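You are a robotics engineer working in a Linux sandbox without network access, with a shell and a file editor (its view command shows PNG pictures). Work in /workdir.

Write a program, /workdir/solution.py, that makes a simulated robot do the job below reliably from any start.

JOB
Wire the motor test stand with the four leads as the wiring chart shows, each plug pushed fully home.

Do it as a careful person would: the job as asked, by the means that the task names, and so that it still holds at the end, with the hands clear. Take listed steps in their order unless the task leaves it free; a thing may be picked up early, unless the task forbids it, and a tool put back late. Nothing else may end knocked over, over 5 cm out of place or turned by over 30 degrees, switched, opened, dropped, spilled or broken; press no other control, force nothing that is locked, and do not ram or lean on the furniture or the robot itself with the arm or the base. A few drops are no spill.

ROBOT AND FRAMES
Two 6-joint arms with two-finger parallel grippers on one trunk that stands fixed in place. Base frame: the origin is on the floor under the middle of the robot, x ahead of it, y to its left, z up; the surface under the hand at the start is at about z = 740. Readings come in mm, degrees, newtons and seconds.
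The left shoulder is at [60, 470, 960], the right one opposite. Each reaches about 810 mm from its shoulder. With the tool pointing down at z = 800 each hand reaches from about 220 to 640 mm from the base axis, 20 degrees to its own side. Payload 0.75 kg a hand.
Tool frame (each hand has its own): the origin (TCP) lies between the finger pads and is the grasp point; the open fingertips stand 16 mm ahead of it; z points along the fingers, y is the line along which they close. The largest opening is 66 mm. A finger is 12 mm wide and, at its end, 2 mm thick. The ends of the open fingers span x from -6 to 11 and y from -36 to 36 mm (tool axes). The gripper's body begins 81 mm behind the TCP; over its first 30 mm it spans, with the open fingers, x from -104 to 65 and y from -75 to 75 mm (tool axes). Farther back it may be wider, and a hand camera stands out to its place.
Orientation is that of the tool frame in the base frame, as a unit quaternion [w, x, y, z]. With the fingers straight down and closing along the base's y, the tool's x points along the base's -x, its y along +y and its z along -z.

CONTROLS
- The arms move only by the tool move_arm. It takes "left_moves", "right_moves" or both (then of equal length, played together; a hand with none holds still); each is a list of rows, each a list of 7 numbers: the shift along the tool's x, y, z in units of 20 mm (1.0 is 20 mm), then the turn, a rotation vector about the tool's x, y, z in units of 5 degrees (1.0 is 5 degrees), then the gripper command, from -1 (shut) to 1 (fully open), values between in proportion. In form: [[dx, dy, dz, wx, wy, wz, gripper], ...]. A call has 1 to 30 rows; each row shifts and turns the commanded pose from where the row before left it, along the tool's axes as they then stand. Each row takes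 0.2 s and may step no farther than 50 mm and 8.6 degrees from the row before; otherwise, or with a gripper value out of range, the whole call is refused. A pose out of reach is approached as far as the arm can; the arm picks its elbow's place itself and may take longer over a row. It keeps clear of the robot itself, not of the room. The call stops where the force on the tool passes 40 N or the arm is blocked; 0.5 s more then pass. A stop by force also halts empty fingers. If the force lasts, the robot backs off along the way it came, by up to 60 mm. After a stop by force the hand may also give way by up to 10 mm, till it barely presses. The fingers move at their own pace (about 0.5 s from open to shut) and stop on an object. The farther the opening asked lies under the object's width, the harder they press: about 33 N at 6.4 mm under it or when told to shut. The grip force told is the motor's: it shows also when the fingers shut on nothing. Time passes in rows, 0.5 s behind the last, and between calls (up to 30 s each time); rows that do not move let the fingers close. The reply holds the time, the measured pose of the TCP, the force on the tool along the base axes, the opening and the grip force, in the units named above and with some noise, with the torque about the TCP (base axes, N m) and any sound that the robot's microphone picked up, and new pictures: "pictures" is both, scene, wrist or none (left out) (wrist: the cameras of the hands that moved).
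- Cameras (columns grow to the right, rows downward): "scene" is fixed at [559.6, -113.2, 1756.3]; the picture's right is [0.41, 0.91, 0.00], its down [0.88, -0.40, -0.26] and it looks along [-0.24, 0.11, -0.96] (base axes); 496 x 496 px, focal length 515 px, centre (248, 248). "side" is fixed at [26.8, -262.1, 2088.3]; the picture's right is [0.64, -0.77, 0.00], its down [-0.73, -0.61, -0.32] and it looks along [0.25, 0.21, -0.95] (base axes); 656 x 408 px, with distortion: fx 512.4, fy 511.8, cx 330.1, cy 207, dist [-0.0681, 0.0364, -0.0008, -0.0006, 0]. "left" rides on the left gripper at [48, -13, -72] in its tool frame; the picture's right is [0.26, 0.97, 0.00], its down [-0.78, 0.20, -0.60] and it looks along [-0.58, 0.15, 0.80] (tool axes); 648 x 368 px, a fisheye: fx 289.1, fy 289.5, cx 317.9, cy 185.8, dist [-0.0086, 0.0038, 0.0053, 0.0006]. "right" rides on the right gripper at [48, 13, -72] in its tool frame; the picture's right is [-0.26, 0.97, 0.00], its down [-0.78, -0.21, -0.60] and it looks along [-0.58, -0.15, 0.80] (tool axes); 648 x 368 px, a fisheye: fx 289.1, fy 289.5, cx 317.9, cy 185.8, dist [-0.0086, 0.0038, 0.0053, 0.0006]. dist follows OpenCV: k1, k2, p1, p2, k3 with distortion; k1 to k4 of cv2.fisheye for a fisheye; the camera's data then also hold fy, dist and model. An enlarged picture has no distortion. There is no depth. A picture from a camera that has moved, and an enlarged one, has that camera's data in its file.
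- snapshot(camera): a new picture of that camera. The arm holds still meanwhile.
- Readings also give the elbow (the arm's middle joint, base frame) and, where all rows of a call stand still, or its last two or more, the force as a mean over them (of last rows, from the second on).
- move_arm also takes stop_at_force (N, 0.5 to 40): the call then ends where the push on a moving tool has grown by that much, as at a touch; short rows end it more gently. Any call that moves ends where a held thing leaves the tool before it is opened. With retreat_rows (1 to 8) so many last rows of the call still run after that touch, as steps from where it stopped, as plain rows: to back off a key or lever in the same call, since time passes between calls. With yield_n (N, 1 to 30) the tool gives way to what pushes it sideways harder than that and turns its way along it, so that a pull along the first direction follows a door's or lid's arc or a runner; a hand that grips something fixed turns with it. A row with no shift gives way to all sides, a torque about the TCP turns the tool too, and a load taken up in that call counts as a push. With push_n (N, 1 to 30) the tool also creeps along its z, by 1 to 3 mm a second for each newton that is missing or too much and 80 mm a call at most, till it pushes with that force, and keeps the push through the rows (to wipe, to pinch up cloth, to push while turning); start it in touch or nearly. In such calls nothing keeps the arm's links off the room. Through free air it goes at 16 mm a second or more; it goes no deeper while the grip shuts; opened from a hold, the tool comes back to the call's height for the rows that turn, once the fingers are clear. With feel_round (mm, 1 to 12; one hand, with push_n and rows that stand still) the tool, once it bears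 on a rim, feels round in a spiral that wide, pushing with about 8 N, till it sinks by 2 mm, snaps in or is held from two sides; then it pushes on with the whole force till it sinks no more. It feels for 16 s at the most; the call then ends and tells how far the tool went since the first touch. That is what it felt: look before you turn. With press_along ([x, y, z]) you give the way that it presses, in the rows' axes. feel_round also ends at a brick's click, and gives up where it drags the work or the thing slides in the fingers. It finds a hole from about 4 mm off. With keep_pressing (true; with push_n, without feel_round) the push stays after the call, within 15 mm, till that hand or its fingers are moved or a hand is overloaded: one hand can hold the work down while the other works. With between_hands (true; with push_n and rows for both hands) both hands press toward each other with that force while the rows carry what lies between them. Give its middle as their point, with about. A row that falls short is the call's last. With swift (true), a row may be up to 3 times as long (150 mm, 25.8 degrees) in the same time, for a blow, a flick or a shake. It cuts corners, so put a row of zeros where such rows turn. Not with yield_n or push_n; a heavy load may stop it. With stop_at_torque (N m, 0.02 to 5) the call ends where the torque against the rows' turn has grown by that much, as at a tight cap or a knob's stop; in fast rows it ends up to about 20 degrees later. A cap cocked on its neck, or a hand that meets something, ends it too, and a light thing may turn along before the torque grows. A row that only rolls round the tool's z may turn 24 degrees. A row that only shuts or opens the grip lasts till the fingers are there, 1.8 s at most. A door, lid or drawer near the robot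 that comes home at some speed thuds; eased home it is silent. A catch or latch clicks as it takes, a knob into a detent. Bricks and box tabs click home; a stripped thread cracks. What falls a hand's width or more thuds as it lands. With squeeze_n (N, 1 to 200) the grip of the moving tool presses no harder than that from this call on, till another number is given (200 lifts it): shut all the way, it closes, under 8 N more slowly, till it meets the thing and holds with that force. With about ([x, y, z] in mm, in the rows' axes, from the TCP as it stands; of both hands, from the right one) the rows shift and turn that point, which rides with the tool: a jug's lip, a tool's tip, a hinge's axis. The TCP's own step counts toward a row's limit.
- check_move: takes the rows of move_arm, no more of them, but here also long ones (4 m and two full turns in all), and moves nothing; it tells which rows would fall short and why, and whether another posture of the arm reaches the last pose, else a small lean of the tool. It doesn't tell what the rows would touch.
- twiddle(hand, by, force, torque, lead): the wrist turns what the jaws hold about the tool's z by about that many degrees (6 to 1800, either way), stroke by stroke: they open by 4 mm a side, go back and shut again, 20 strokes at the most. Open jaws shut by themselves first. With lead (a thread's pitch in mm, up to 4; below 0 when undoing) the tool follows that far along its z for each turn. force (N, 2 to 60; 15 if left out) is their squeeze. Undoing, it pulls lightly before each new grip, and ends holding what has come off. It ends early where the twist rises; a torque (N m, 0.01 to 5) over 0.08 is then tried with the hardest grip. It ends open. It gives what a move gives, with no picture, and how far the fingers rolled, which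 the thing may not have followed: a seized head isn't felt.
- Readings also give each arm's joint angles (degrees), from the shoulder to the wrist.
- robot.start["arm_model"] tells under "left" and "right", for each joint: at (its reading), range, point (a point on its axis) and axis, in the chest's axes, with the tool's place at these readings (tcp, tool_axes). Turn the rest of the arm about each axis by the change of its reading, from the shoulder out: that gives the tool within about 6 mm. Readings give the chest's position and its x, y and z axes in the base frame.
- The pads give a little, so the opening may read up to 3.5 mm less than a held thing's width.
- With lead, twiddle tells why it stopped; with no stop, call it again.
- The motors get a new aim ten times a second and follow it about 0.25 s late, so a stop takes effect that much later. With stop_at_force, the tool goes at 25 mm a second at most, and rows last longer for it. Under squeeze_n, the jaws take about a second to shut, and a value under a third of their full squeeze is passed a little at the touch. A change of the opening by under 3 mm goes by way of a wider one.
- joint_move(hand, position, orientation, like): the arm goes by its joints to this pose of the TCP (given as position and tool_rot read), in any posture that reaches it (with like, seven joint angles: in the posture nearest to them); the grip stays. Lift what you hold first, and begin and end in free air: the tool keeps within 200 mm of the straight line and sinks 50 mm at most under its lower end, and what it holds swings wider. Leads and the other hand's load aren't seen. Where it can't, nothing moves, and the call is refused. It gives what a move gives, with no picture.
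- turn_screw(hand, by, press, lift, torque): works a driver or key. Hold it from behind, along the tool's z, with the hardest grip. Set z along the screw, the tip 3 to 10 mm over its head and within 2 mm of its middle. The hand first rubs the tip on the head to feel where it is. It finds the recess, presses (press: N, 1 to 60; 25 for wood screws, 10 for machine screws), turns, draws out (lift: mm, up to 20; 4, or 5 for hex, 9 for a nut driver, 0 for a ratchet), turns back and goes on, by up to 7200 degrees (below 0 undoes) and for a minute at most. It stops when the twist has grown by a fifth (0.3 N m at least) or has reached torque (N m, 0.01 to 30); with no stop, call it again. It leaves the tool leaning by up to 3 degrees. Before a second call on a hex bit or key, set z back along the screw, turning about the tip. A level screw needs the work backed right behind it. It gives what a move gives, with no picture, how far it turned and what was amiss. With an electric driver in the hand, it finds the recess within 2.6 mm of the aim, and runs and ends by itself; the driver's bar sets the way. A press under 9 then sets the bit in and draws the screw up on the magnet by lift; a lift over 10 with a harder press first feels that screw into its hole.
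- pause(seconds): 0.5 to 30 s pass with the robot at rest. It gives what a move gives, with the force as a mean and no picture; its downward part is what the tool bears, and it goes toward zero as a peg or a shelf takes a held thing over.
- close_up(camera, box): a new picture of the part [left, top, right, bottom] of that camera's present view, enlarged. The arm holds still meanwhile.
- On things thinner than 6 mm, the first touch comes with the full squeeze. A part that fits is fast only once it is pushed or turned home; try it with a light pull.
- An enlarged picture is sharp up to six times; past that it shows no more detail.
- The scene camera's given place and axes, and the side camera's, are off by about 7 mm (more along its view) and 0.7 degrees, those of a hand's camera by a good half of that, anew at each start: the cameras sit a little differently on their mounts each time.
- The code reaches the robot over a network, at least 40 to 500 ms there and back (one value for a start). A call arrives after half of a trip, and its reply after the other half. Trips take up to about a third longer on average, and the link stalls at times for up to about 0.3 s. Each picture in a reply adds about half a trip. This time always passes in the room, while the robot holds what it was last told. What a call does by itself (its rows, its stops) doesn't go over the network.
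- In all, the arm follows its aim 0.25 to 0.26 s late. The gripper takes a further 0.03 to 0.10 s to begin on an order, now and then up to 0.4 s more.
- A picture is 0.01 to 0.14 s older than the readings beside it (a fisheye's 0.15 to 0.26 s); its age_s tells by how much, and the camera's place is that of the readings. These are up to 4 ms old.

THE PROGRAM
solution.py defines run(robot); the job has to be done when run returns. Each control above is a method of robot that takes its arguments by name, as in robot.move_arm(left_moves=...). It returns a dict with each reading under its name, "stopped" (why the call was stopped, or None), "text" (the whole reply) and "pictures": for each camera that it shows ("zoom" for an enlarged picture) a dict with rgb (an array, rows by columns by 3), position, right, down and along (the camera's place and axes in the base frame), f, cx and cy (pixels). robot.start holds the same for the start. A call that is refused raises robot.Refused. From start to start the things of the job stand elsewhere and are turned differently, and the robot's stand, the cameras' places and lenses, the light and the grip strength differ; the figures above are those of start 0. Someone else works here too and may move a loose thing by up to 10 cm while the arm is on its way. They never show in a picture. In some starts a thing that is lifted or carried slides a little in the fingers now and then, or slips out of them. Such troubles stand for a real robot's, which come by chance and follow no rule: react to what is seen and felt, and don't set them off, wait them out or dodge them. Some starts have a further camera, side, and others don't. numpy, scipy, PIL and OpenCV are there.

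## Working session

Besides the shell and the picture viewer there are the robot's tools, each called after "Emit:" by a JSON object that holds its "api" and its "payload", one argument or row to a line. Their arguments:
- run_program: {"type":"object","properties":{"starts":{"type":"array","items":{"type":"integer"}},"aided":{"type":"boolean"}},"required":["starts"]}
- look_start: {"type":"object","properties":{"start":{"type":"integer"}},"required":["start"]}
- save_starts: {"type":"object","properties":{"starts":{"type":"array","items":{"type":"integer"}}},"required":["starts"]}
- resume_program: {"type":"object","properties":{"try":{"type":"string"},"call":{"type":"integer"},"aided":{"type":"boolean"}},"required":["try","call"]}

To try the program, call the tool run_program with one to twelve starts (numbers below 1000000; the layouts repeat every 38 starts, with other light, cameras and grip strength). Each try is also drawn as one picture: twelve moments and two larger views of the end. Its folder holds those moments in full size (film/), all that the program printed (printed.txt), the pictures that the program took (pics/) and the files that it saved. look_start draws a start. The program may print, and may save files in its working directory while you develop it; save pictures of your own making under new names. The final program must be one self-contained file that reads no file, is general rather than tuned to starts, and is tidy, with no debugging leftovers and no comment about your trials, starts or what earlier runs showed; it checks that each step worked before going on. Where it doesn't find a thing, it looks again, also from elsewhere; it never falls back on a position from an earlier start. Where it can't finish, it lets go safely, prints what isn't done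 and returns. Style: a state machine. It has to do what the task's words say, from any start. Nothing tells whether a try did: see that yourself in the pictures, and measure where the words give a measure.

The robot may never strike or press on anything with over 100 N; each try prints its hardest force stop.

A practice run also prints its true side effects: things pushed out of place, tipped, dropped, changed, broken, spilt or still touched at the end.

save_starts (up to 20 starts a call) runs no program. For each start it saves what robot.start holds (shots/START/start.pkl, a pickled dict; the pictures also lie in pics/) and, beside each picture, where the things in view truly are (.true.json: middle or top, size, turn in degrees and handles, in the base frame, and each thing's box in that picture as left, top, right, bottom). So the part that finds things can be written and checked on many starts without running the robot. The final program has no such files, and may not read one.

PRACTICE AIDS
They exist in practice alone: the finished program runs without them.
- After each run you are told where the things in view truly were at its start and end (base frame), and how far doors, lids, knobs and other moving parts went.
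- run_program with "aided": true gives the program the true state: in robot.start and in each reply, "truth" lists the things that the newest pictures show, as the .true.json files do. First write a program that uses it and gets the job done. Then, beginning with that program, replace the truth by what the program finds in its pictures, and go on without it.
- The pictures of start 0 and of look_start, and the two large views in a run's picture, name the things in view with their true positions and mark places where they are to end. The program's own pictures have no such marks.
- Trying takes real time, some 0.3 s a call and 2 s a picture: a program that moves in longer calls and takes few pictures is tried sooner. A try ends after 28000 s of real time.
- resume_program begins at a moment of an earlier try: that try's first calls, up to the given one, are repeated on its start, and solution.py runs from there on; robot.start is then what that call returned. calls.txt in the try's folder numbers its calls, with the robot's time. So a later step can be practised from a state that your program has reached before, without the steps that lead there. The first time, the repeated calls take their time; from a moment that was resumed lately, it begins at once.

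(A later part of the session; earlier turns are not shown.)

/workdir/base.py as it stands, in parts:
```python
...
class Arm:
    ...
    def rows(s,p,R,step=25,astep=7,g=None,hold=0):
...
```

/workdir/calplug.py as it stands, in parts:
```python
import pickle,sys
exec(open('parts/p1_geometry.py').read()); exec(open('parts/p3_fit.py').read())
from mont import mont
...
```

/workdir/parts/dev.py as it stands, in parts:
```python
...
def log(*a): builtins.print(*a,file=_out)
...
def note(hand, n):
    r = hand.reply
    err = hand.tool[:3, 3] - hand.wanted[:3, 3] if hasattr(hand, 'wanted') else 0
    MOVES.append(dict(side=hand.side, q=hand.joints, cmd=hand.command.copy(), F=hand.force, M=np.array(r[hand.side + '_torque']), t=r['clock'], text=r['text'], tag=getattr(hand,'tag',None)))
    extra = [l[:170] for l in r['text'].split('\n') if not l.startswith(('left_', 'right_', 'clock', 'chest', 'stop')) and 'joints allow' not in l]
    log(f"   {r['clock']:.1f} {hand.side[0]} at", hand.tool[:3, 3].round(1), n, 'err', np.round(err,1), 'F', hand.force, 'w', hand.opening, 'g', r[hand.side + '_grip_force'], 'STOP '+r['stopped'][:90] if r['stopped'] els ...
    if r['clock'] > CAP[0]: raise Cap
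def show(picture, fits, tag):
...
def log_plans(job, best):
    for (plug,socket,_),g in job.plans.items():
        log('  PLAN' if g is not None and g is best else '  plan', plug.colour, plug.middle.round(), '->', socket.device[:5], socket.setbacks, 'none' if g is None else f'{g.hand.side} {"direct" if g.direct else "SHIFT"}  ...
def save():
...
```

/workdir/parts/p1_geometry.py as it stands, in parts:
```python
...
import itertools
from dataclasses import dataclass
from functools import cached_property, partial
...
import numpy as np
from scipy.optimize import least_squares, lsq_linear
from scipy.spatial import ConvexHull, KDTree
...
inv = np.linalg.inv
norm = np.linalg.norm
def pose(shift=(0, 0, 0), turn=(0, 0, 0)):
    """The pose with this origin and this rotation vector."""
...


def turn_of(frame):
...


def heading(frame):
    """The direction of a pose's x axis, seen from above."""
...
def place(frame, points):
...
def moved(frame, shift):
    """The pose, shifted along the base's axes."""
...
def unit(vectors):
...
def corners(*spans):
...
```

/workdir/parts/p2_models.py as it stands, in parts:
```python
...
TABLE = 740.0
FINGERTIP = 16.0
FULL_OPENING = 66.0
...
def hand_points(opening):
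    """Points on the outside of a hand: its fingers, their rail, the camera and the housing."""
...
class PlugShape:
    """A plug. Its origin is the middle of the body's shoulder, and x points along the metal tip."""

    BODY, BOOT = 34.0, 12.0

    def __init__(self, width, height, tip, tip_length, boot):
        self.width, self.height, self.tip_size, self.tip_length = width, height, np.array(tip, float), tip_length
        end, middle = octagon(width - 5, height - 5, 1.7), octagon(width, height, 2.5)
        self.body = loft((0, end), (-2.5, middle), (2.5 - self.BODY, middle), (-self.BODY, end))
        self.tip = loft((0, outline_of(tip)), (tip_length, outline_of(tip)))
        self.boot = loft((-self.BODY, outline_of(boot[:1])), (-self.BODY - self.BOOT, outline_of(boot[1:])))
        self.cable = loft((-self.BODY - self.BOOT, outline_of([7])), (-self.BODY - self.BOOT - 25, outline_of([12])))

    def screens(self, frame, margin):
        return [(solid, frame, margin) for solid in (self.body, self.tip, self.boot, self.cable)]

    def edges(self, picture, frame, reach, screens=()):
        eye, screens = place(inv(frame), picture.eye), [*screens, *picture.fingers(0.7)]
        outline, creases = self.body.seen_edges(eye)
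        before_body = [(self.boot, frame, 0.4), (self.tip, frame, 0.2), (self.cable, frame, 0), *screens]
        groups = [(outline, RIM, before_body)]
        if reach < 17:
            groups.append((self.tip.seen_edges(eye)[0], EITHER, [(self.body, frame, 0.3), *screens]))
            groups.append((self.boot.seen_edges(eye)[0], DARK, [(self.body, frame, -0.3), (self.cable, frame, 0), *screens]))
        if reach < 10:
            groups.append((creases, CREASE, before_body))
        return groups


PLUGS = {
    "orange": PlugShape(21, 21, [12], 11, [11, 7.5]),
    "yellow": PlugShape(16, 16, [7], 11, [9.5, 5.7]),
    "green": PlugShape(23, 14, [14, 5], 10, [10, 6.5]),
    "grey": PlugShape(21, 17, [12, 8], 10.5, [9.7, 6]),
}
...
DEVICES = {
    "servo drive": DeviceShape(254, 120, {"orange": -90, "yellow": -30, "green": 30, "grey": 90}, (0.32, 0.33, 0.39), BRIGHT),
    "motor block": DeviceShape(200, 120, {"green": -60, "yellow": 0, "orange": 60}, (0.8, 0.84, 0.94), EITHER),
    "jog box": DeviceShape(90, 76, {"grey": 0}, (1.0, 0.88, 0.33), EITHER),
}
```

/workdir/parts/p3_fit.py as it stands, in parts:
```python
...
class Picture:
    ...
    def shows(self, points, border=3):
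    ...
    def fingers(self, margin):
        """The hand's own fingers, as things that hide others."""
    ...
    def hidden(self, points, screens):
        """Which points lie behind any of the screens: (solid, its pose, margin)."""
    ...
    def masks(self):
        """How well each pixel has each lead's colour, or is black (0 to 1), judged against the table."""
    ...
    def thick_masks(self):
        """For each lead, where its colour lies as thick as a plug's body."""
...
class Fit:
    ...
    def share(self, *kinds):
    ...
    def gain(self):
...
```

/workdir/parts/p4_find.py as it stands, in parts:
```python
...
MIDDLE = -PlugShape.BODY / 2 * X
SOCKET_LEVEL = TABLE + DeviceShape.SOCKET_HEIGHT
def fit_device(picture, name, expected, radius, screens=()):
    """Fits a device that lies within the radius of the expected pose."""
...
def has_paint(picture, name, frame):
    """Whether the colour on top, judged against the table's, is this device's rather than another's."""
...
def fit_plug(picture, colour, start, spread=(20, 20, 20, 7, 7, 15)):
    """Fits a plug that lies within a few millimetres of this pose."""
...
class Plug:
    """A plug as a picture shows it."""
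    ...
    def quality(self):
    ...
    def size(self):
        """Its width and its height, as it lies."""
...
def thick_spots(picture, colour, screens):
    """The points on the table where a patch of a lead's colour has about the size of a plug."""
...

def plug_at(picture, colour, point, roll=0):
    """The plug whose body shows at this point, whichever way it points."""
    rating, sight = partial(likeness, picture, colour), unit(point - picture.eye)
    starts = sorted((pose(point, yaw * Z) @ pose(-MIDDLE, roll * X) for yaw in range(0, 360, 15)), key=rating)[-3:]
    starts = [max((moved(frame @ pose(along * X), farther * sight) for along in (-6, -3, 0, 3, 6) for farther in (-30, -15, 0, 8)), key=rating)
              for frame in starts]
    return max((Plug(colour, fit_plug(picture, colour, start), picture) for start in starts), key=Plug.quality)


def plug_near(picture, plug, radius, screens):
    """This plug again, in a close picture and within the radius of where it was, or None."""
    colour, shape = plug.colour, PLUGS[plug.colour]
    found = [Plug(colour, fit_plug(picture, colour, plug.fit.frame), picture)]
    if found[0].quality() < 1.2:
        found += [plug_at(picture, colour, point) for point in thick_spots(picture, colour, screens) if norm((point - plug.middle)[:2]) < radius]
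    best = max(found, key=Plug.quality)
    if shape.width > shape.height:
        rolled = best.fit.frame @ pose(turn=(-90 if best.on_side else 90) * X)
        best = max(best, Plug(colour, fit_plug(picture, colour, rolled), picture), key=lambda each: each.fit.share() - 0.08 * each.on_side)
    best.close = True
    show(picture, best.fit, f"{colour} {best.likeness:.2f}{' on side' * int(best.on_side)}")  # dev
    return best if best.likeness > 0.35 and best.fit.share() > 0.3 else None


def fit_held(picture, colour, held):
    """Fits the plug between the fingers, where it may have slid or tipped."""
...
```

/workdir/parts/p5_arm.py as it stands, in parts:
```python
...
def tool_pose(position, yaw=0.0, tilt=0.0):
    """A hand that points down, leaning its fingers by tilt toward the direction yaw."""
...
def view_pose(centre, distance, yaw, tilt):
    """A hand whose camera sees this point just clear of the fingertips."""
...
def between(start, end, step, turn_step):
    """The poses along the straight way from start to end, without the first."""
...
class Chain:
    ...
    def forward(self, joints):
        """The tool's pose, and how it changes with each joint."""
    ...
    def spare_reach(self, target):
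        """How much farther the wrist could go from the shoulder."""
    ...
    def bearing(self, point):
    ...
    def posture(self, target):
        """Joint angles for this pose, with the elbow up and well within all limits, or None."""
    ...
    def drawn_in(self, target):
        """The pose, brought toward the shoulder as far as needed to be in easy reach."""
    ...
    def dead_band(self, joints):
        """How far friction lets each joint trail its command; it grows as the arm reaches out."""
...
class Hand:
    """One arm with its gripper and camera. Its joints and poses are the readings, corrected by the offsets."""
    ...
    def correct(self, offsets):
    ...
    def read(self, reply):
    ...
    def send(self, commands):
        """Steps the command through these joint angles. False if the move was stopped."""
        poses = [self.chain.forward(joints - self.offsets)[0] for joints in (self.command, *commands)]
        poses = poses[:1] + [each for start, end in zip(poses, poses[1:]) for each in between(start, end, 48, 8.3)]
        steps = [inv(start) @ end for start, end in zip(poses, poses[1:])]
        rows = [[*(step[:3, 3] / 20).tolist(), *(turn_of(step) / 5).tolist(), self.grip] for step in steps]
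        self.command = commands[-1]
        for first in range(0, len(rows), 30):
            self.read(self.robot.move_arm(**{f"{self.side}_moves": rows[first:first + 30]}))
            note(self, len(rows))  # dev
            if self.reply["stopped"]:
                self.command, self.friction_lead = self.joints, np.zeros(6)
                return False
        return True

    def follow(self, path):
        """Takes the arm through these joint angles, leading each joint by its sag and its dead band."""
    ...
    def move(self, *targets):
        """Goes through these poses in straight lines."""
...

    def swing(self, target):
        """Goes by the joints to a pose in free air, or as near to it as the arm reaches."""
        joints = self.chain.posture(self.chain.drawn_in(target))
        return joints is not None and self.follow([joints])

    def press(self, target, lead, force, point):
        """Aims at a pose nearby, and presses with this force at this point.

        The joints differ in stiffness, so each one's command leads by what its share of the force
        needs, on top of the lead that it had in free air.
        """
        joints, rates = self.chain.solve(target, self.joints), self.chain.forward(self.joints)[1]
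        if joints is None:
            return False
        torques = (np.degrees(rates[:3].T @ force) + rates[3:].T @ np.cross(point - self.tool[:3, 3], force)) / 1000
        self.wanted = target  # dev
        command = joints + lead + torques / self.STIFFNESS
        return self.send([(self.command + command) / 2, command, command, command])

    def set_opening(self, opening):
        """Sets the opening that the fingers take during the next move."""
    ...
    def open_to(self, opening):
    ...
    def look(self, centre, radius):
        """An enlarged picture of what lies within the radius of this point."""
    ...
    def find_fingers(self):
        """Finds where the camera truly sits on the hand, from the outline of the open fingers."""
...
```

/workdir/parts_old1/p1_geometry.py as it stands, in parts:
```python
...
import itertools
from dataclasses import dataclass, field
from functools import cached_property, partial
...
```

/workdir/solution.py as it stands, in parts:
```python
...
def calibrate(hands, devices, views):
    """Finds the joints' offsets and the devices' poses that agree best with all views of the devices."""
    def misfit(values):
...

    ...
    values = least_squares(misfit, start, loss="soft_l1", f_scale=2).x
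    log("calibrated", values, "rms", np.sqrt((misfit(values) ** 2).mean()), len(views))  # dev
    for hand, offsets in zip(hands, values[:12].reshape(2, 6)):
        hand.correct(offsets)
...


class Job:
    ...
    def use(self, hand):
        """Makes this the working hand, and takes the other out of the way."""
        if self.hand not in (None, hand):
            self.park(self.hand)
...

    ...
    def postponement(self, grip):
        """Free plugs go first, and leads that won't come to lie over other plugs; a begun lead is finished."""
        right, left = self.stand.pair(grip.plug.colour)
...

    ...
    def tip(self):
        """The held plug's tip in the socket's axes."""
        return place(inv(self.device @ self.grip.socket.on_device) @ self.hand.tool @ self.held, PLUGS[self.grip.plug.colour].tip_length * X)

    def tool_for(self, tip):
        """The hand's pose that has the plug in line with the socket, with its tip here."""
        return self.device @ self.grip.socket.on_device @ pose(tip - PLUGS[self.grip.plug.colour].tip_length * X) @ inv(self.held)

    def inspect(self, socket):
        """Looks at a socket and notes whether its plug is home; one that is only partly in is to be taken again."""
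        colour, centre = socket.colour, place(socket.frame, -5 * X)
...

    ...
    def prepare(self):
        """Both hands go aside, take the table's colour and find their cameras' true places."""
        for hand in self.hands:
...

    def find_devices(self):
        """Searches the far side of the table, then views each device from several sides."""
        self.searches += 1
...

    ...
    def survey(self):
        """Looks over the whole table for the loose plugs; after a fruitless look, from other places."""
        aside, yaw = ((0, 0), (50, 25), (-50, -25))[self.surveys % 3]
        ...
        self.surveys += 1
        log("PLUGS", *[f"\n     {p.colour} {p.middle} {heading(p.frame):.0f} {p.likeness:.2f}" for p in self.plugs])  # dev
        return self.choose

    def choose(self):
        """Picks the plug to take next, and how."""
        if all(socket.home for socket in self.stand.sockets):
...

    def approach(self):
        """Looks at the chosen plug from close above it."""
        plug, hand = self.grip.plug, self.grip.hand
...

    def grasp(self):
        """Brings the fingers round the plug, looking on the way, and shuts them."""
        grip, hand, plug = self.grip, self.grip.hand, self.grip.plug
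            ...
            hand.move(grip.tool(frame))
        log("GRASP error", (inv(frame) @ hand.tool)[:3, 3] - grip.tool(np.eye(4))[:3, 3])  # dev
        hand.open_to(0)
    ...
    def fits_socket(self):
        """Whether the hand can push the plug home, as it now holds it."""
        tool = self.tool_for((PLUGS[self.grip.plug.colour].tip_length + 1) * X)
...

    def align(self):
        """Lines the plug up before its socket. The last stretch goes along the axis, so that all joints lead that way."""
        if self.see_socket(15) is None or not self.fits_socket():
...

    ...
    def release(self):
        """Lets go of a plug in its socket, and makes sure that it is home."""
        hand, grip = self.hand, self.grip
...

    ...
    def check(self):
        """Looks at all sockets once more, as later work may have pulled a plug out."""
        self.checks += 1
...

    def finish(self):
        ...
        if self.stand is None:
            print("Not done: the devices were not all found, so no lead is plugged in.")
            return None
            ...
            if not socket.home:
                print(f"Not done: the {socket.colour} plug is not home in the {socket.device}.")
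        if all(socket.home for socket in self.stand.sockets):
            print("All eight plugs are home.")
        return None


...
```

View /workdir/start0/pics/000_scene.png

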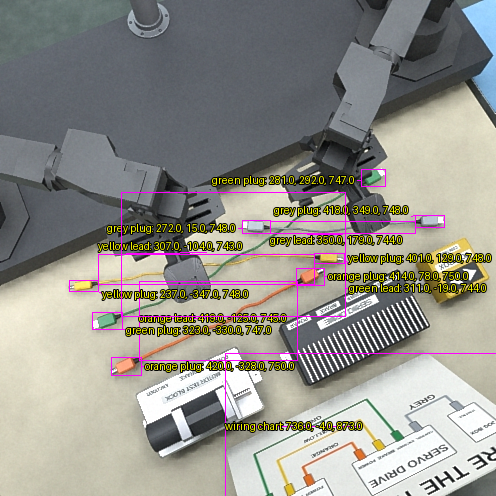

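```bash
cd /workdir; rm -rf parts_old3; cp -r parts parts_old3; python - <<'E'
import re
def sub(f,a,b,n=1):
    s=open(f).read(); assert s.count(a)>=1,(f,a); open(f,'w').write(s.replace(a,b) if n==0 else s.replace(a,b,n))
sub('parts/p1_geometry.py','from dataclasses import dataclass','from dataclasses import dataclass, field')
sub('parts/p1_geometry.py','import least_squares, lsq_linear','import least_squares')
# plug shapes: seat
sub('parts/p2_models.py','''    def __init__(self, width, height, tip, tip_length, boot):
        self.width, self.height, self.tip_size, self.tip_length = width, height, np.array(tip, float), tip_length
''','''    def __init__(self, width, height, tip, tip_length, boot, home_depth):
        self.width, self.height, self.tip_size, self.tip_length = width, height, np.array(tip, float), tip_length
        self.home_depth = home_depth
''')
sub('parts/p2_models.py','''"""A plug. Its origin is the middle of the body's shoulder, and x points along the metal tip."""''','''"""A plug. Its origin is the middle of the body's shoulder, and x points along the metal tip.

    Pushed home, its origin lies home_depth behind the device's face.
    """''')
sub('parts/p2_models.py','[11, 7.5])','[11, 7.5], 0.3)')
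sub('parts/p2_models.py','[9.5, 5.7])','[9.5, 5.7], 0.25)')
sub('parts/p2_models.py','[10, 6.5])','[10, 6.5], 0.6)')
sub('parts/p2_models.py','[9.7, 6])','[9.7, 6], 0.7)')
# plug_near takes an expected pose
sub('parts/p4_find.py','''def plug_near(picture, plug, radius, screens):
    """This plug again, in a close picture and within the radius of where it was, or None."""
    colour, shape = plug.colour, PLUGS[plug.colour]
    found = [Plug(colour, fit_plug(picture, colour, plug.fit.frame), picture)]
    if found[0].quality() < 1.2:
        found += [plug_at(picture, colour, point) for point in thick_spots(picture, colour, screens) if norm((point - plug.middle)[:2]) < radius]
''','''def plug_near(picture, colour, expected, radius, screens):
    """The plug that a close picture shows within the radius of the expected pose, or None."""
    shape, middle = PLUGS[colour], place(expected, MIDDLE)
    found = [Plug(colour, fit_plug(picture, colour, expected), picture)]
    if found[0].quality() < 1.2:
        found += [plug_at(picture, colour, point) for point in thick_spots(picture, colour, screens) if norm((point - middle)[:2]) < radius]
''')
sub('parts/p4_find.py','''def plug_at(picture, colour, point, roll=0):''','''def plug_at(picture, colour, point):''')
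sub('parts/p4_find.py','''pose(-MIDDLE, roll * X) for yaw''','''pose(-MIDDLE) for yaw''')
# hand
sub('parts/p5_arm.py','''        self.command = commands[-1]
        for first in range(0, len(rows), 30):
            self.read(self.robot.move_arm(**{f"{self.side}_moves": rows[first:first + 30]}))
            note(self, len(rows))  # dev
            if self.reply["stopped"]:
                self.command, self.friction_lead = self.joints, np.zeros(6)
                return False
        return True
''','''        for first in range(0, len(rows), 30):
            self.read(self.robot.move_arm(**{f"{self.side}_moves": rows[first:first + 30]}))
            note(self, len(rows))  # dev
            if self.reply["stopped"]:
                self.command, self.friction_lead = self.joints, np.zeros(6)
                return False
        self.command = commands[-1]
        return True
''')
sub('parts/p5_arm.py','''    def swing(self, target):''','''    def ease(self, target):
        """Goes slowly to a pose nearby, and lets the arm settle there."""
        return self.move(*between(self.tool, target, 5, 2), target, target)

    def swing(self, target):''')
sub('parts/p5_arm.py','''    def press(self, target, lead, force, point):''','''    def lead_toward(self, direction):
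        """By how much each joint's command has to lead it for the tool to go this way in free air."""
        sag = self.command - self.joints - self.friction_lead
        change = np.linalg.lstsq(self.chain.forward(self.joints)[1], np.r_[direction, 0, 0, 0], rcond=None)[0]
        self.friction_lead = self.chain.dead_band(self.joints) * np.clip(change / 0.02, -1, 1)
        return sag + self.friction_lead

    def press(self, target, lead, force, point):''')
E
cat > parts/p6_plan.py <<'E'
# ---------------------------------------------------------------------------- planning

ROBOT_PLATE = np.array([(-300, -700, TABLE), (170, 700, 835)])
PLUG_IN_SOCKET = np.array([(-48, -11, -11), (0, 11, 11)])
BOOT_STATION = -42


@dataclass(eq=False)
class Socket:
    """A socket, with what has been tried to get its plug in: the grips that failed, the places it has lain."""
    device: str
    colour: str
    frame: np.ndarray
    home: bool = False
    tries: int = 0
    failed: list = field(default_factory=list)
    places: list = field(default_factory=list)

    @property
    def on_device(self):
        return pose(DEVICES[self.device].sockets[self.colour] * Y)


class Stand:
    """The devices' poses and their sockets."""

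    def __init__(self, devices):
        self.devices = devices
        self.sockets = [Socket(name, colour, frame @ pose(y * Y)) for name, frame in devices.items() for colour, y in DEVICES[name].sockets.items()]
        self.obstacles = [(np.eye(4), ROBOT_PLATE)] + [(inv(frame), box) for name, frame in devices.items() for box in DEVICES[name].boxes]
        self.front = min(frame[0, 3] for frame in devices.values())

    def pair(self, colour):
        """A lead's two sockets, from right to left."""
        return sorted((socket for socket in self.sockets if socket.colour == colour), key=lambda socket: socket.frame[1, 3])

    def holder(self, plug):
        """The socket that this plug sticks in, or None."""
        for socket in self.pair(plug.colour):
            local = inv(socket.frame) @ plug.frame
            if np.all(np.abs(local[:3, 3] + 4 * X) < (13, 9, 12)) and local[0, 0] > 0.95:
                return socket
        return None

    def screens(self):
        devices = [(DEVICES[name].solid, frame, 4) for name, frame in self.devices.items()]
        return devices + [(PLUGS[socket.colour].body, socket.frame, 5) for socket in self.sockets if socket.home]

    def clearance(self, tool, opening):
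        """The gap between a hand in this pose and the devices, the plugs in them or the robot's plate."""
        points, gaps = place(tool, hand_points(opening)), []
        plugs = [(inv(socket.frame), PLUG_IN_SOCKET) for socket in self.sockets if socket.home and abs(socket.frame[1, 3] - tool[1, 3]) < 100]
        for back, (low, high) in self.obstacles + plugs:
            local = place(back, points)
            beyond = np.maximum(low - local, local - high)
            gaps.append((norm(np.maximum(beyond, 0), axis=1) + np.minimum(beyond.max(axis=1), 0)).min())
        return min(gaps)


class Surroundings:
    """The other leads beside a plug and on top of it, in the plug's own axes."""

    def __init__(self, plug, screens):
        picture, (width, height) = plug.picture, plug.size
        others = [colour for colour in PLUGS if colour != plug.colour]
        leads = np.max([picture.masks[colour] for colour in others], axis=0)
        bodies = np.max([picture.thick_masks[colour] for colour in others], axis=0)
        self.ground = corners(np.arange(-66, 10, 2), np.arange(-35, 36, 2), [4 - height / 2])
        points = place(plug.frame, self.ground)
        seen = picture.shows(points) & ~picture.hidden(points, [*screens, *picture.fingers(2), *PLUGS[plug.colour].screens(plug.fit.frame, 1.5)[:3]])
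        self.leads, self.bodies = (seen & (picture.values(mask, points) > 0.6) for mask in (leads, bodies))
        self.top = corners(np.arange(-31, -2, 2), np.arange(4 - width / 2, width / 2 - 3, 2), [height / 2])
        self.covering = picture.values(leads, place(plug.frame, self.top)) > 0.6
        self.covered = bool(self.covering.mean() > 0.04)

    def hindrance(self, station, opening, raised):
        """How much other leads are in the way of fingers that come down at this station."""
        along, aside = self.ground[:, 0] - station, np.abs(self.ground[:, 1]) - opening / 2
        cable = 4 * (self.leads & (np.abs(along + 1) < 9) & (aside < 4)).sum()
        body = 4 * (self.bodies & (np.abs(along + 2) < 14) & (aside < 11)).sum()
        cover = (self.covering & (np.abs(self.top[:, 0] - station) < 11)).mean()
        return min(cable / 100, 1) + (0 if raised else min(cable / 5, 6)) + min(body / 15, 14) + min(100 * cover, 14) + 3 * self.covered


@dataclass
class Grip:
    """A way to take a plug: to plug it in (direct), or else only to lay it down in a better place.

    The fingers close at the station along the plug, with their tips past its axis by depth.
    """
    plug: Plug
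    socket: Socket
    hand: Hand
    tilt: float
    opening: float
    station: float = MIDDLE[0]
    depth: float = 4.0
    roll: float = 0.0
    yaw: float = 0.0
    direct: bool = True
    covered: bool = False
    hindrance: float = 0.0
    cost: float = 0.0

    def tool(self, frame, up=0.0):
        """The hand's pose at a plug in this pose, drawn back by up."""
        return frame @ pose(self.station * X, self.roll * X) @ tool_pose((up - self.depth) * Z, self.yaw, self.tilt) @ pose(-FINGERTIP * Z)

    def held(self):
        """The plug's pose in the hand; the fingers roll the body square, but not the round boot."""
        return inv(self.tool(pose(turn=-self.roll * (self.station != BOOT_STATION) * X)))


def pose_cost(stand, hand, tool, opening, margin):
    """What it costs that a pose is near an obstacle or the end of the arm's reach, and its joint angles."""
    spare = hand.chain.spare_reach(tool)
    gap = stand.clearance(tool, opening) if spare > 8 else 0
    joints = hand.chain.posture(tool) if gap > 2 else None
    if joints is None:
        return np.inf, None
    return 0.6 * max(0, margin - gap) + 0.1 * max(0, 30 - spare), joints


def grip_cost(stand, grip, frame):
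    """What it costs to take a plug in this pose with this grip and, if it is direct, to plug it in."""
    cost, joints = pose_cost(stand, grip.hand, grip.tool(frame), grip.opening, 12)
    if joints is None or pose_cost(stand, grip.hand, grip.tool(frame, 45), grip.opening, 0)[1] is None:
        return np.inf
    if not grip.direct:
        return cost
    more, later = pose_cost(stand, grip.hand, grip.socket.frame @ inv(grip.held()), grip.plug.size[0], 8)
    return np.inf if later is None or abs(later[5] - joints[5]) > 150 else cost + more


def fingertip_depth(size, station, opening, roll, tilt, height):
    """How far past a plug's axis the fingertips get when the lowest is this high, and how much they then grip."""
    sine, cosine = np.sin(np.radians(abs(roll))), np.cos(np.radians(roll))
    depth = (size[1] / 2 - height - (opening / 2 + 1.6) * sine) / cosine - 5 * np.sin(np.radians(abs(tilt)))
    return depth, depth - (0 if station == BOOT_STATION else size[0] / 2 * sine - (size[1] / 2 - 2.5) * cosine)


def grips_on_table(plug, socket, hands, around):
    """All grips worth thinking of, with what they cost before reach and clearance are looked at."""
    kinds = [(False, (-17, -26, -8, BOOT_STATION), (0, 20, -20, 35), (0, 180), (0, 10, 18, 26, 34))]
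    if not plug.on_side and len(socket.failed) < 3:
        kinds.append((True, (-17, -22, -13, -26), (20, 15, 10, 27, 34), [0], (0, 7, 14, 21)))
    for direct, stations, tilts, yaws, rolls in kinds:
        for station, slack, raised in itertools.product(stations, (14, 8), (False, True)):
            opening = slack + (9 if station == BOOT_STATION else plug.size[0])
            hindrance = around.hindrance(station, opening, raised)
            base = (0 if direct else 7) + hindrance + 0.6 * raised + 0.5 * (slack < 10) + 0.1 * abs(station + 17)
            base += sum(each.station == station and each.direct == direct for each in socket.failed) ** 2 * 0.4
            for tilt, yaw, roll in itertools.product(tilts, yaws, {side * roll for roll in rolls for side in (-1, 1)}):
                depth, bite = fingertip_depth(plug.size, station, opening, roll, tilt, 6.5 if raised else 2 if direct else 1)
                cost = base + 0.06 * abs(tilt - 20 * direct) + (0.15 if direct else 0.05) * abs(roll) + yaw / 180 + 0.4 * max(0, 6 - bite)
                if bite > 1.2:
                    for hand in hands:
                        yield Grip(plug, socket, hand, tilt, opening, station, min(depth, 8), roll, yaw, direct, around.covered, hindrance, cost)


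def best_grip(stand, hands, plug, socket):
    """The cheapest grip that works, or None."""
    if stand.holder(plug):
        grips = [Grip(plug, socket, hand, tilt, plug.size[0] + 14, cost=0.06 * abs(tilt - 20)) for hand in hands for tilt in (15, 20, 27, 34)]
    else:
        grips = grips_on_table(plug, socket, hands, Surroundings(plug, stand.screens()))
    best, lowest = None, np.inf
    for grip in sorted(grips, key=lambda each: each.cost):
        if grip.cost >= lowest:
            break
        grip.cost += grip_cost(stand, grip, plug.frame)
        if grip.cost < lowest:
            best, lowest = grip, grip.cost
    return best


def resting_place(stand, hands, grip, held, leads):
    """Where the hand can lay down the plug that it holds, so that it can then be taken and plugged in.

    A plug that lay on its side is put down past its tipping point, so that it comes to lie flat.
    """
    hand, now, socket = grip.hand, grip.hand.tool @ held, grip.socket
    other = next(each for each in stand.pair(socket.colour) if each is not socket)
    footprint = corners(np.arange(-50, 11, 6), np.arange(-24, 25, 6), [0])
    level, places = TABLE + grip.plug.size[1] / 2, []
    for x, y, turn in itertools.product(np.arange(290, stand.front - 90, 25), now[1, 3] + np.arange(-200, 201, 25), range(-90, 91, 30)):
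        frame = pose([x, y, level], (heading(now) + turn) * Z)
        boots = [norm(place(each, -46 * X) - place(other.frame, -46 * X)) for each in (frame, now)]
        if abs(y) < 470 and not (other.home and boots[0] > boots[1] + 5):
            crowding = (leads.query(place(frame, footprint)[:, :2], distance_upper_bound=5)[0] < 5).mean()
            used = sum(max(0, 1 - norm(frame[:2, 3] - each[:2]) / 50) for each in socket.places)
            places.append((20 * crowding + 3 * used + 0.012 * norm(frame[:2, 3] - now[:2, 3]) + 0.01 * (abs(turn) + abs(heading(frame))), frame))
    reachable = []
    for (_, frame), roll in itertools.product(sorted(places, key=lambda each: each[0]), (-50, 50) if grip.plug.on_side else [0]):
        rolled = frame @ pose(turn=roll * X)
        cost, joints = pose_cost(stand, hand, rolled @ inv(held), grip.plug.size[0] + 14, 20)
        if cost > 1 or abs(joints[5] - hand.joints[5]) > 150 or (rolled @ inv(held))[2, 2] > -0.55:
            continue
        if any(grip_cost(stand, Grip(grip.plug, socket, each, tilt, 36), frame) < 2.5 for each in hands for tilt in (20, 30)):
            return rolled
        reachable.append(rolled)
    return min(reachable, key=lambda frame: norm(frame[:2, 3] - socket.frame[:2, 3]) + abs(heading(frame)), default=None)
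E
cat > parts/p7_job.py <<'E'
# ---------------------------------------------------------------------------- the job

PUSHES = (0, 0, 3, 6, 9, 11, 13, 13, 15, 17)
"""The forces with which a plug is pressed, one after the other, till it is home."""
CARRY_LEVEL = SOCKET_LEVEL + 34
MOST_TRIES, MOST_SURVEYS, MOST_MISSES, MOST_CHECKS, MOST_REFUSALS = 10, 5, 3, 4, 4


def standing(x, y, yaw):
    return pose([x, y, SOCKET_LEVEL], yaw * Z)


def calibrate(hands, devices, views):
    """Finds the joints' offsets and the devices' poses that agree best with all views of the devices."""
    def misfit(values):
        offsets, places = dict(zip(hands, values[:12].reshape(2, 6))), dict(zip(devices, values[12:].reshape(-1, 3)))
        errors = [inv(standing(*places[name])) @ hand.chain.forward(joints + offsets[hand])[0] @ seen for name, hand, joints, seen in views]
        return np.r_[np.ravel([np.r_[error[:3, 3] / 2, turn_of(error) / 0.6] for error in errors]), values[:12] / np.tile([0.7] * 3 + [3] * 3, 2)]

    start = np.r_[np.zeros(12), np.ravel([(*frame[:2, 3], heading(frame)) for frame in devices.values()])]
    values = least_squares(misfit, start, loss="soft_l1", f_scale=2).x
    log("calibrated", values, "rms", np.sqrt((misfit(values) ** 2).mean()), len(views))  # dev
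    for hand, offsets in zip(hands, values[:12].reshape(2, 6)):
        hand.correct(offsets)
    return {name: standing(*each) for name, each in zip(devices, values[12:].reshape(-1, 3))}


class Job:
    """The state machine. Each state is a method that returns the next one; the last returns None.

    prepare > find_devices > survey > choose > approach > choose > grasp > lift > carry > align > push >
    release > choose ... > check > finish > report. The states withdraw, lay_down and let_go lead back
    from a step that didn't work.
    """

    def __init__(self, robot):
        self.robot, self.hands = robot, [Hand(robot, side) for side in ("left", "right")]
        self.stand = None
        self.plugs, self.leads, self.plans = [], [], {}  # the loose plugs, the leads' courses, the best grips
        self.fresh = False  # whether nothing was moved since the last survey
        self.hand = self.grip = None  # the working hand and how it takes its plug
        self.expected = self.held = None  # that plug's pose on the table, and in the hand
        self.device = None  # its device's pose, as the working hand sees it
        self.searches = self.surveys = self.misses = self.checks = self.refusals = 0

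    def run(self):
        state = self.prepare
        while state:
            log("STATE", state.__name__)  # dev
            try:
                state = state()
            except self.robot.Refused as refusal:
                print(f"A call was refused: {refusal}")
                state = self.after_refusal()

    # ------------------------------------------------------------------------ helpers

    def after_refusal(self):
        self.refusals += 1
        if self.refusals > MOST_REFUSALS + 2:
            return self.report
        if self.held is not None:
            return self.withdraw if self.in_socket() else self.lay_down
        return self.finish if self.refusals > MOST_REFUSALS else self.choose if self.stand else self.prepare

    def park(self, hand):
        hand.set_opening(FULL_OPENING)
        hand.swing(view_pose([275, 370 * hand.sign, TABLE], 400, 0, -13))

    def use(self, hand):
        """Makes this the working hand, and takes the other out of the way."""
        if self.hand not in (None, hand):
            self.park(self.hand)
        self.hand = hand

    def view(self, hand, centre, distance, yaw, tilt, radius):
        self.use(hand)
        hand.set_opening(FULL_OPENING)
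        hand.swing(view_pose(centre, distance, yaw, tilt))
        return hand.look(centre, radius)

    def rise(self):
        """Takes the open hand back along its fingers and then up, to where it can swing freely."""
        hand, self.held = self.hand, None
        back = hand.chain.drawn_in(moved(hand.tool, 30 * unit(Z - hand.tool[:3, 2])))
        hand.move(back, hand.chain.drawn_in(moved(back, max(0, TABLE + 150 - back[2, 3]) * Z)))

    def holding(self):
        return self.hand.opening > (2.0 if self.grip.station == BOOT_STATION else self.grip.plug.size[0] - 6)

    def note_plug(self, plug):
        """Puts a plug on the list of loose ones, in place of an older sight of it."""
        self.plugs = [each for each in self.plugs if each.colour != plug.colour or norm((each.middle - plug.middle)[:2]) > 30] + [plug]

    def socket_for(self, plug):
        """The socket that this plug sticks in, else the free one on its side of the lead, or None."""
        twins = [each for each in self.plugs if each.colour == plug.colour and each is not plug]
        free = [socket for socket in self.stand.pair(plug.colour) if not socket.home and socket not in map(self.stand.holder, twins)]
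        holder = self.stand.holder(plug)
        if holder or not free:
            return holder if holder in free else None
        on_left = plug.middle[1] > twins[0].middle[1] if twins else heading(plug.frame) > 0
        return free[-1 if on_left else 0]

    def postponement(self, grip):
        """Free plugs go first, and leads that won't come to lie over other plugs; a begun lead is finished."""
        right, left = self.stand.pair(grip.plug.colour)
        buried = sum(right.frame[1, 3] - 40 < plug.middle[1] < left.frame[1, 3] + 40 and plug.middle[0] > self.stand.front - 140
                     for plug in self.plugs if plug.colour != grip.plug.colour)
        order = -2 if right.home or left.home else buried + norm(left.frame[:3, 3] - right.frame[:3, 3]) / 300
        return order + max(0, grip.hindrance - 1.5) + 0.8 * len(grip.socket.failed) + 0.2 * grip.direct - 1.0 * grip.plug.close

    def see_socket(self, radius=0):
        """Measures the held plug and its device. False if they aren't both seen well."""
        socket, hand, shape = self.grip.socket, self.hand, PLUGS[self.grip.plug.colour]
        picture = hand.look(place(hand.tool @ self.held, (5 + radius) * X), 50 + radius)
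        plug = fit_held(picture, socket.colour, self.held)
        device = fit_device(picture, socket.device, self.device, radius, shape.screens(plug.frame, 1.5))
        if device.share() < 0.6:
            device = fit_device(picture, socket.device, self.device, 20, shape.screens(plug.frame, 1.5))
        show(picture, [plug, device], "both")  # dev
        if plug.share() < 0.4 or device.share() < 0.5:
            return False
        self.held, self.device = inv(picture.tool) @ plug.frame, device.frame
        log("REL", self.tip(), turn_of(inv(self.device) @ plug.frame), "held", self.held[:3, 3], turn_of(inv(self.grip.held()) @ self.held))  # dev
        return True

    def tip(self):
        """The held plug's tip in the socket's axes."""
        return place(inv(self.device @ self.grip.socket.on_device) @ self.hand.tool @ self.held, PLUGS[self.grip.plug.colour].tip_length * X)

    def in_socket(self):
        return self.tip()[0] > -1 and norm(self.tip()[1:]) < 10

    def tool_for(self, tip):
        """The hand's pose that has the plug in line with the socket, with its tip here."""
        return self.device @ self.grip.socket.on_device @ pose(tip - PLUGS[self.grip.plug.colour].tip_length * X) @ inv(self.held)

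    def fits_socket(self):
        """Whether the hand can push the plug home, as it now holds it."""
        tool = self.tool_for((PLUGS[self.grip.plug.colour].tip_length + 1) * X)
        return self.hand.chain.posture(tool) is not None and self.stand.clearance(tool, self.hand.opening) > 1 and tool[2, 2] < -0.66

    def press(self, lead, force, advance):
        """Presses the plug along the socket's axis. Once the tip is in, the socket guides it sideways."""
        tip, length = self.tip(), PLUGS[self.grip.plug.colour].tip_length
        target = self.tool_for(np.r_[min(tip[0] + advance, length + 0.5), tip[1:] * (tip[0] > 2)])
        log("PRESS", force)  # dev
        return self.hand.press(target, lead, force * self.device[:3, 0], place(self.hand.tool @ self.held, length * X))

    def inspect(self, socket):
        """Looks at a socket and notes whether its plug is home; one that is only partly in is to be taken again."""
        colour, centre, partly_in = socket.colour, place(socket.frame, -5 * X), None
        for distance, yaw in ((190, 0), (230, 20), (230, -20)):
            hand = max(self.hands, key=lambda each: each.chain.spare_reach(view_pose(centre, distance, yaw, 10)) + 60 * (each is self.hand))
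            picture = self.view(hand, centre, distance, yaw, 10, 60)
            device = fit_device(picture, socket.device, self.stand.devices[socket.device], 15, PLUGS[colour].screens(socket.frame, 3)[:1])
            starts = [device.frame @ socket.on_device @ pose(depth * X) for depth in (1, -3, -7)]
            plug = max((Plug(colour, fit_plug(picture, colour, start, (8, 0.5, 0.2, 1, 1, 1)), picture, True) for start in starts), key=Plug.quality)
            short = PLUGS[colour].home_depth - (inv(device.frame) @ plug.fit.frame)[0, 3]
            show(picture, [plug.fit, device], f"inspect {colour} {short:.2f} {plug.likeness:.2f}")  # dev
            seen = device.share() > 0.6 and plug.likeness > 0.4 and plug.fit.share() > 0.4
            socket.home, partly_in = seen and short < 0.6, plug if seen else partly_in
            if socket.home:
                return
        self.fresh = False
        if partly_in:
            partly_in.close = False
            self.note_plug(partly_in)

    # ------------------------------------------------------------------------ states

    def prepare(self):
        """Both hands go aside, take the table's colour and find their cameras' true places."""
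        for hand in self.hands:
            self.park(hand)
        for hand in self.hands:
            hand.white = np.median(hand.look([320, 330 * hand.sign, TABLE], 80).rgb.reshape(-1, 3), axis=0)
            for yaw in (30, -30, 0):
                if hand.find_fingers():
                    break
                self.view(hand, [320, 330 * hand.sign, TABLE], 300, yaw, -13, 80)
        return self.find_devices

    def find_devices(self):
        """Searches the far side of the table, then views each device from several sides."""
        row, found, views = 505 + (0, 60, -60)[self.searches % 3], {}, []
        self.searches += 1

        def search(hand, picture, name, expected, radius):
            fit = fit_device(picture, name, expected, radius)
            if fit.share() > 0.65 and has_paint(picture, name, fit.frame):
                show(picture, fit, name)  # dev
                views.append((name, hand, hand.joints, inv(picture.tool) @ fit.frame))
                if name not in found or fit.gain() > found[name].gain():
                    found[name] = fit

        def best(name):
            return standing(*found[name].frame[:2, 3], heading(found[name].frame))

        for hand, y in itertools.product(self.hands, (370, 120)):
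            picture = self.view(hand, [row - 25, y * hand.sign, TABLE + 20], 390, 0, 12, 165)
            for name, aside in itertools.product(DEVICES, (-80, 0, 80)):
                search(hand, picture, name, standing(row, y * hand.sign + aside, 0), 55)
        views.clear()
        for hand, name, (yaw, tilt, distance) in itertools.product(self.hands[::-1], list(found), ((0, 20, 280), (35, 32, 330), (-35, 32, 330))):
            centre = place(best(name), (15, 0, 20))
            if centre[1] * hand.sign > -200 and hand.chain.posture(view_pose(centre, distance, yaw, tilt)) is not None:
                search(hand, self.view(hand, centre, distance, yaw, tilt, DEVICES[name].width / 2 + 45), name, best(name), 65)
        views = [(name, hand, joints, seen) for name, hand, joints, seen in views
                 if norm((hand.chain.forward(joints)[0] @ seen - best(name))[:2, 3]) < 45]
        if len({name for name, *_ in views}) < len(DEVICES):
            return self.find_devices if self.searches < 3 else self.finish
        self.stand = Stand(calibrate(self.hands, {name: best(name) for name in found}, views))
        return self.survey

    def survey(self):
        """Looks over the whole table for the loose plugs; after a fruitless look, from other places."""
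        aside, yaw = ((0, 0), (50, 25), (-50, -25))[self.surveys % 3]
        far, screens, seen, leads = self.stand.front - 55, self.stand.screens(), [], []
        for hand in sorted(self.hands, key=lambda each: each is not self.hand):
            for x, y, tilt in ((far, 120, 8), (275, 120, -13), (far, 370, 8), (275, 370, -13)):
                picture = self.view(hand, [x, y * hand.sign + aside, TABLE], 400, yaw, tilt, 160)
                grid = corners(np.arange(x - 130, min(x + 130, self.stand.front), 3), y * hand.sign + aside + np.arange(-150, 150, 3), [TABLE + 4])
                grid = grid[picture.shows(grid) & ~picture.hidden(grid, screens)]
                leads += [(colour, grid[picture.values(picture.masks[colour], grid) > 0.6, :2]) for colour in PLUGS]
                here = [plug_at(picture, colour, point) for colour in PLUGS if not all(socket.home for socket in self.stand.pair(colour))
                        for point in thick_spots(picture, colour, screens) if 160 < point[0] < self.stand.front + 60 and abs(point[1]) < 600]
                show(picture, [plug.fit for plug in here], "survey")  # dev
                seen += [plug for plug in here if plug.likeness > (0.45 if self.surveys else 0.6)]
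        self.plugs, self.leads, self.fresh = [], leads, True
        for plug in sorted(seen, key=Plug.quality, reverse=True):
            alike = [each for each in self.plugs if each.colour == plug.colour]
            room = sum(not socket.home for socket in self.stand.pair(plug.colour))
            if len(alike) < room and all(norm((each.middle - plug.middle)[:2]) > 30 for each in alike):
                self.plugs.append(plug)
        self.surveys += 1
        log("PLUGS", *[f"\n     {p.colour} {p.middle} {heading(p.frame):.0f} {p.likeness:.2f}" for p in self.plugs])  # dev
        return self.choose

    def choose(self):
        """Picks the plug to take next, and how."""
        if all(socket.home or socket.tries >= MOST_TRIES for socket in self.stand.sockets):
            return self.check
        wanted = [(plug, self.socket_for(plug)) for plug in self.plugs]
        wanted = [(plug, socket) for plug, socket in wanted if socket and socket.tries < MOST_TRIES]
        self.plans = {key: self.plans[key] if key in self.plans else best_grip(self.stand, self.hands, *key) for key in wanted}
        grip = min(filter(None, self.plans.values()), key=self.postponement, default=None)
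        log_plans(self, grip)  # dev
        if grip is None:
            return self.survey if self.surveys < MOST_SURVEYS else self.check
        if not (grip.direct or grip.plug.close or self.fresh):
            return self.survey
        self.grip, self.expected = grip, grip.plug.fit.frame
        self.plugs.remove(grip.plug)
        return self.grasp if grip.plug.close else self.approach

    def approach(self):
        """Looks at the chosen plug from close above it."""
        hand, middle = self.grip.hand, place(self.expected, MIDDLE)
        yaw = hand.chain.bearing(middle)
        tilt = next((tilt for tilt in (-10, 0, 10, 20) if hand.chain.spare_reach(view_pose(middle, 270, yaw, tilt)) > 10), 30)
        seen = plug_near(self.view(hand, middle, 270, yaw, tilt, 80), self.grip.plug.colour, self.expected, 75, self.stand.screens())
        if seen is None:
            return self.survey if self.surveys < MOST_SURVEYS else self.choose
        self.note_plug(seen)
        return self.choose

    def grasp(self):
        """Brings the fingers round the plug, looking on the way, and shuts them."""
        grip, hand, plug = self.grip, self.grip.hand, self.grip.plug
        self.use(hand)
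        grip.socket.tries += 1
        self.fresh, self.misses, self.surveys = False, 0, 0
        for each in self.plugs:
            each.close = False
        hand.set_opening(next((wide for wide in (52, 42) if self.stand.clearance(grip.tool(plug.frame, 45), wide) > 8), grip.opening))
        if not (hand.swing(grip.tool(plug.frame, 125)) and hand.move(grip.tool(plug.frame, 45))):
            return self.let_go
        seen = plug_near(hand.look(plug.middle, 45), plug.colour, plug.fit.frame, 20, self.stand.screens())
        if seen is None or norm(seen.middle - plug.middle) > 15 or seen.frame[:3, 0] @ plug.frame[:3, 0] < 0.95:
            return self.let_go
        frame = seen.frame
        if not (hand.open_to(grip.opening) and hand.move(grip.tool(frame, 14)) and hand.ease(grip.tool(frame))):
            return self.let_go
        if grip.station != BOOT_STATION:
            closer = plug_near(hand.look(seen.middle, 40), plug.colour, seen.fit.frame, 0, [])
            frame = closer.frame if closer and norm(closer.middle - seen.middle) < 6 else frame
        if norm(hand.tool[:3, 3] - grip.tool(frame)[:3, 3]) > 1.3:
            hand.ease(grip.tool(frame))
        log("GRASP error", (inv(frame) @ hand.tool)[:3, 3] - grip.tool(np.eye(4))[:3, 3])  # dev
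        hand.open_to(0)
        if not self.holding() or hand.opening > (13 if grip.station == BOOT_STATION else plug.size[0] + (1.5 if grip.direct else 6)):
            return self.let_go
        self.held = pose((inv(hand.tool) @ grip.tool(frame))[:3, 3] * (1, 0, 1)) @ grip.held()
        self.device = self.stand.devices[grip.socket.device]
        return self.push if self.stand.holder(plug) else self.lift

    def lift(self):
        """Lifts the plug, first drawing it out from under a lead that lies on it, and sees how it sits in the fingers."""
        hand, grip, frame = self.hand, self.grip, self.grip.plug.frame
        up, drawn = (grip.tool(frame, 1) - grip.tool(frame))[:3, 3], moved(hand.tool, 2 * Z - 35 * frame[:3, 0])
        start = drawn if grip.covered and self.stand.clearance(drawn, hand.opening) > 3 else hand.tool
        ways = [moved(start, 62 * up - back * frame[:3, 0]) for back in (10, 0)]
        lifted = max(ways, key=lambda tool: min(10, self.stand.clearance(tool, hand.opening)))
        if not (hand.move(start, hand.chain.drawn_in(lifted)) and self.holding() and grip.direct):
            return self.lay_down
        picture = hand.look(place(hand.tool @ self.held, MIDDLE), 40)
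        fit = fit_held(picture, grip.plug.colour, self.held)
        show(picture, fit, "held")  # dev
        if fit.share() < 0.4:
            return self.lay_down
        self.held = inv(picture.tool) @ fit.frame
        log("HELD", turn_of(inv(grip.held()) @ self.held), (inv(grip.held()) @ self.held)[:3, 3])  # dev
        return self.carry if self.fits_socket() else self.lay_down

    def carry(self):
        """Takes the plug along the front of the devices, above the plugs in them, to its socket."""
        hand = self.hand
        clear = moved(hand.tool, min(0, self.stand.front - 65 - hand.tool[0, 3]) * X)
        ready = hand.chain.drawn_in(self.tool_for(np.array([-42, 0, CARRY_LEVEL - SOCKET_LEVEL])))
        return self.align if hand.move(clear, ready) and self.holding() else self.lay_down

    def align(self):
        """Lines the plug up before its socket. The last stretch goes along the axis, so that all joints lead that way."""
        hand = self.hand
        if not (self.see_socket(15) and self.fits_socket() and all(hand.move(self.tool_for(-gap * X)) for gap in (24, 10))):
            return self.lay_down
        return self.push if self.holding() and self.see_socket() and hand.ease(self.tool_for(-3 * X)) else self.withdraw

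    def push(self):
        """Presses the plug in, a little harder each time, till it has snapped in and goes no farther."""
        shape, stops = PLUGS[self.grip.plug.colour], 0
        if not self.see_socket():
            return self.withdraw
        lead, home = self.hand.lead_toward(self.device[:3, 0]), shape.tip_length + shape.home_depth
        for force in PUSHES:
            before = self.tip()[0]
            stops += not self.press(lead, force, 1)
            if not self.holding():
                return self.let_go
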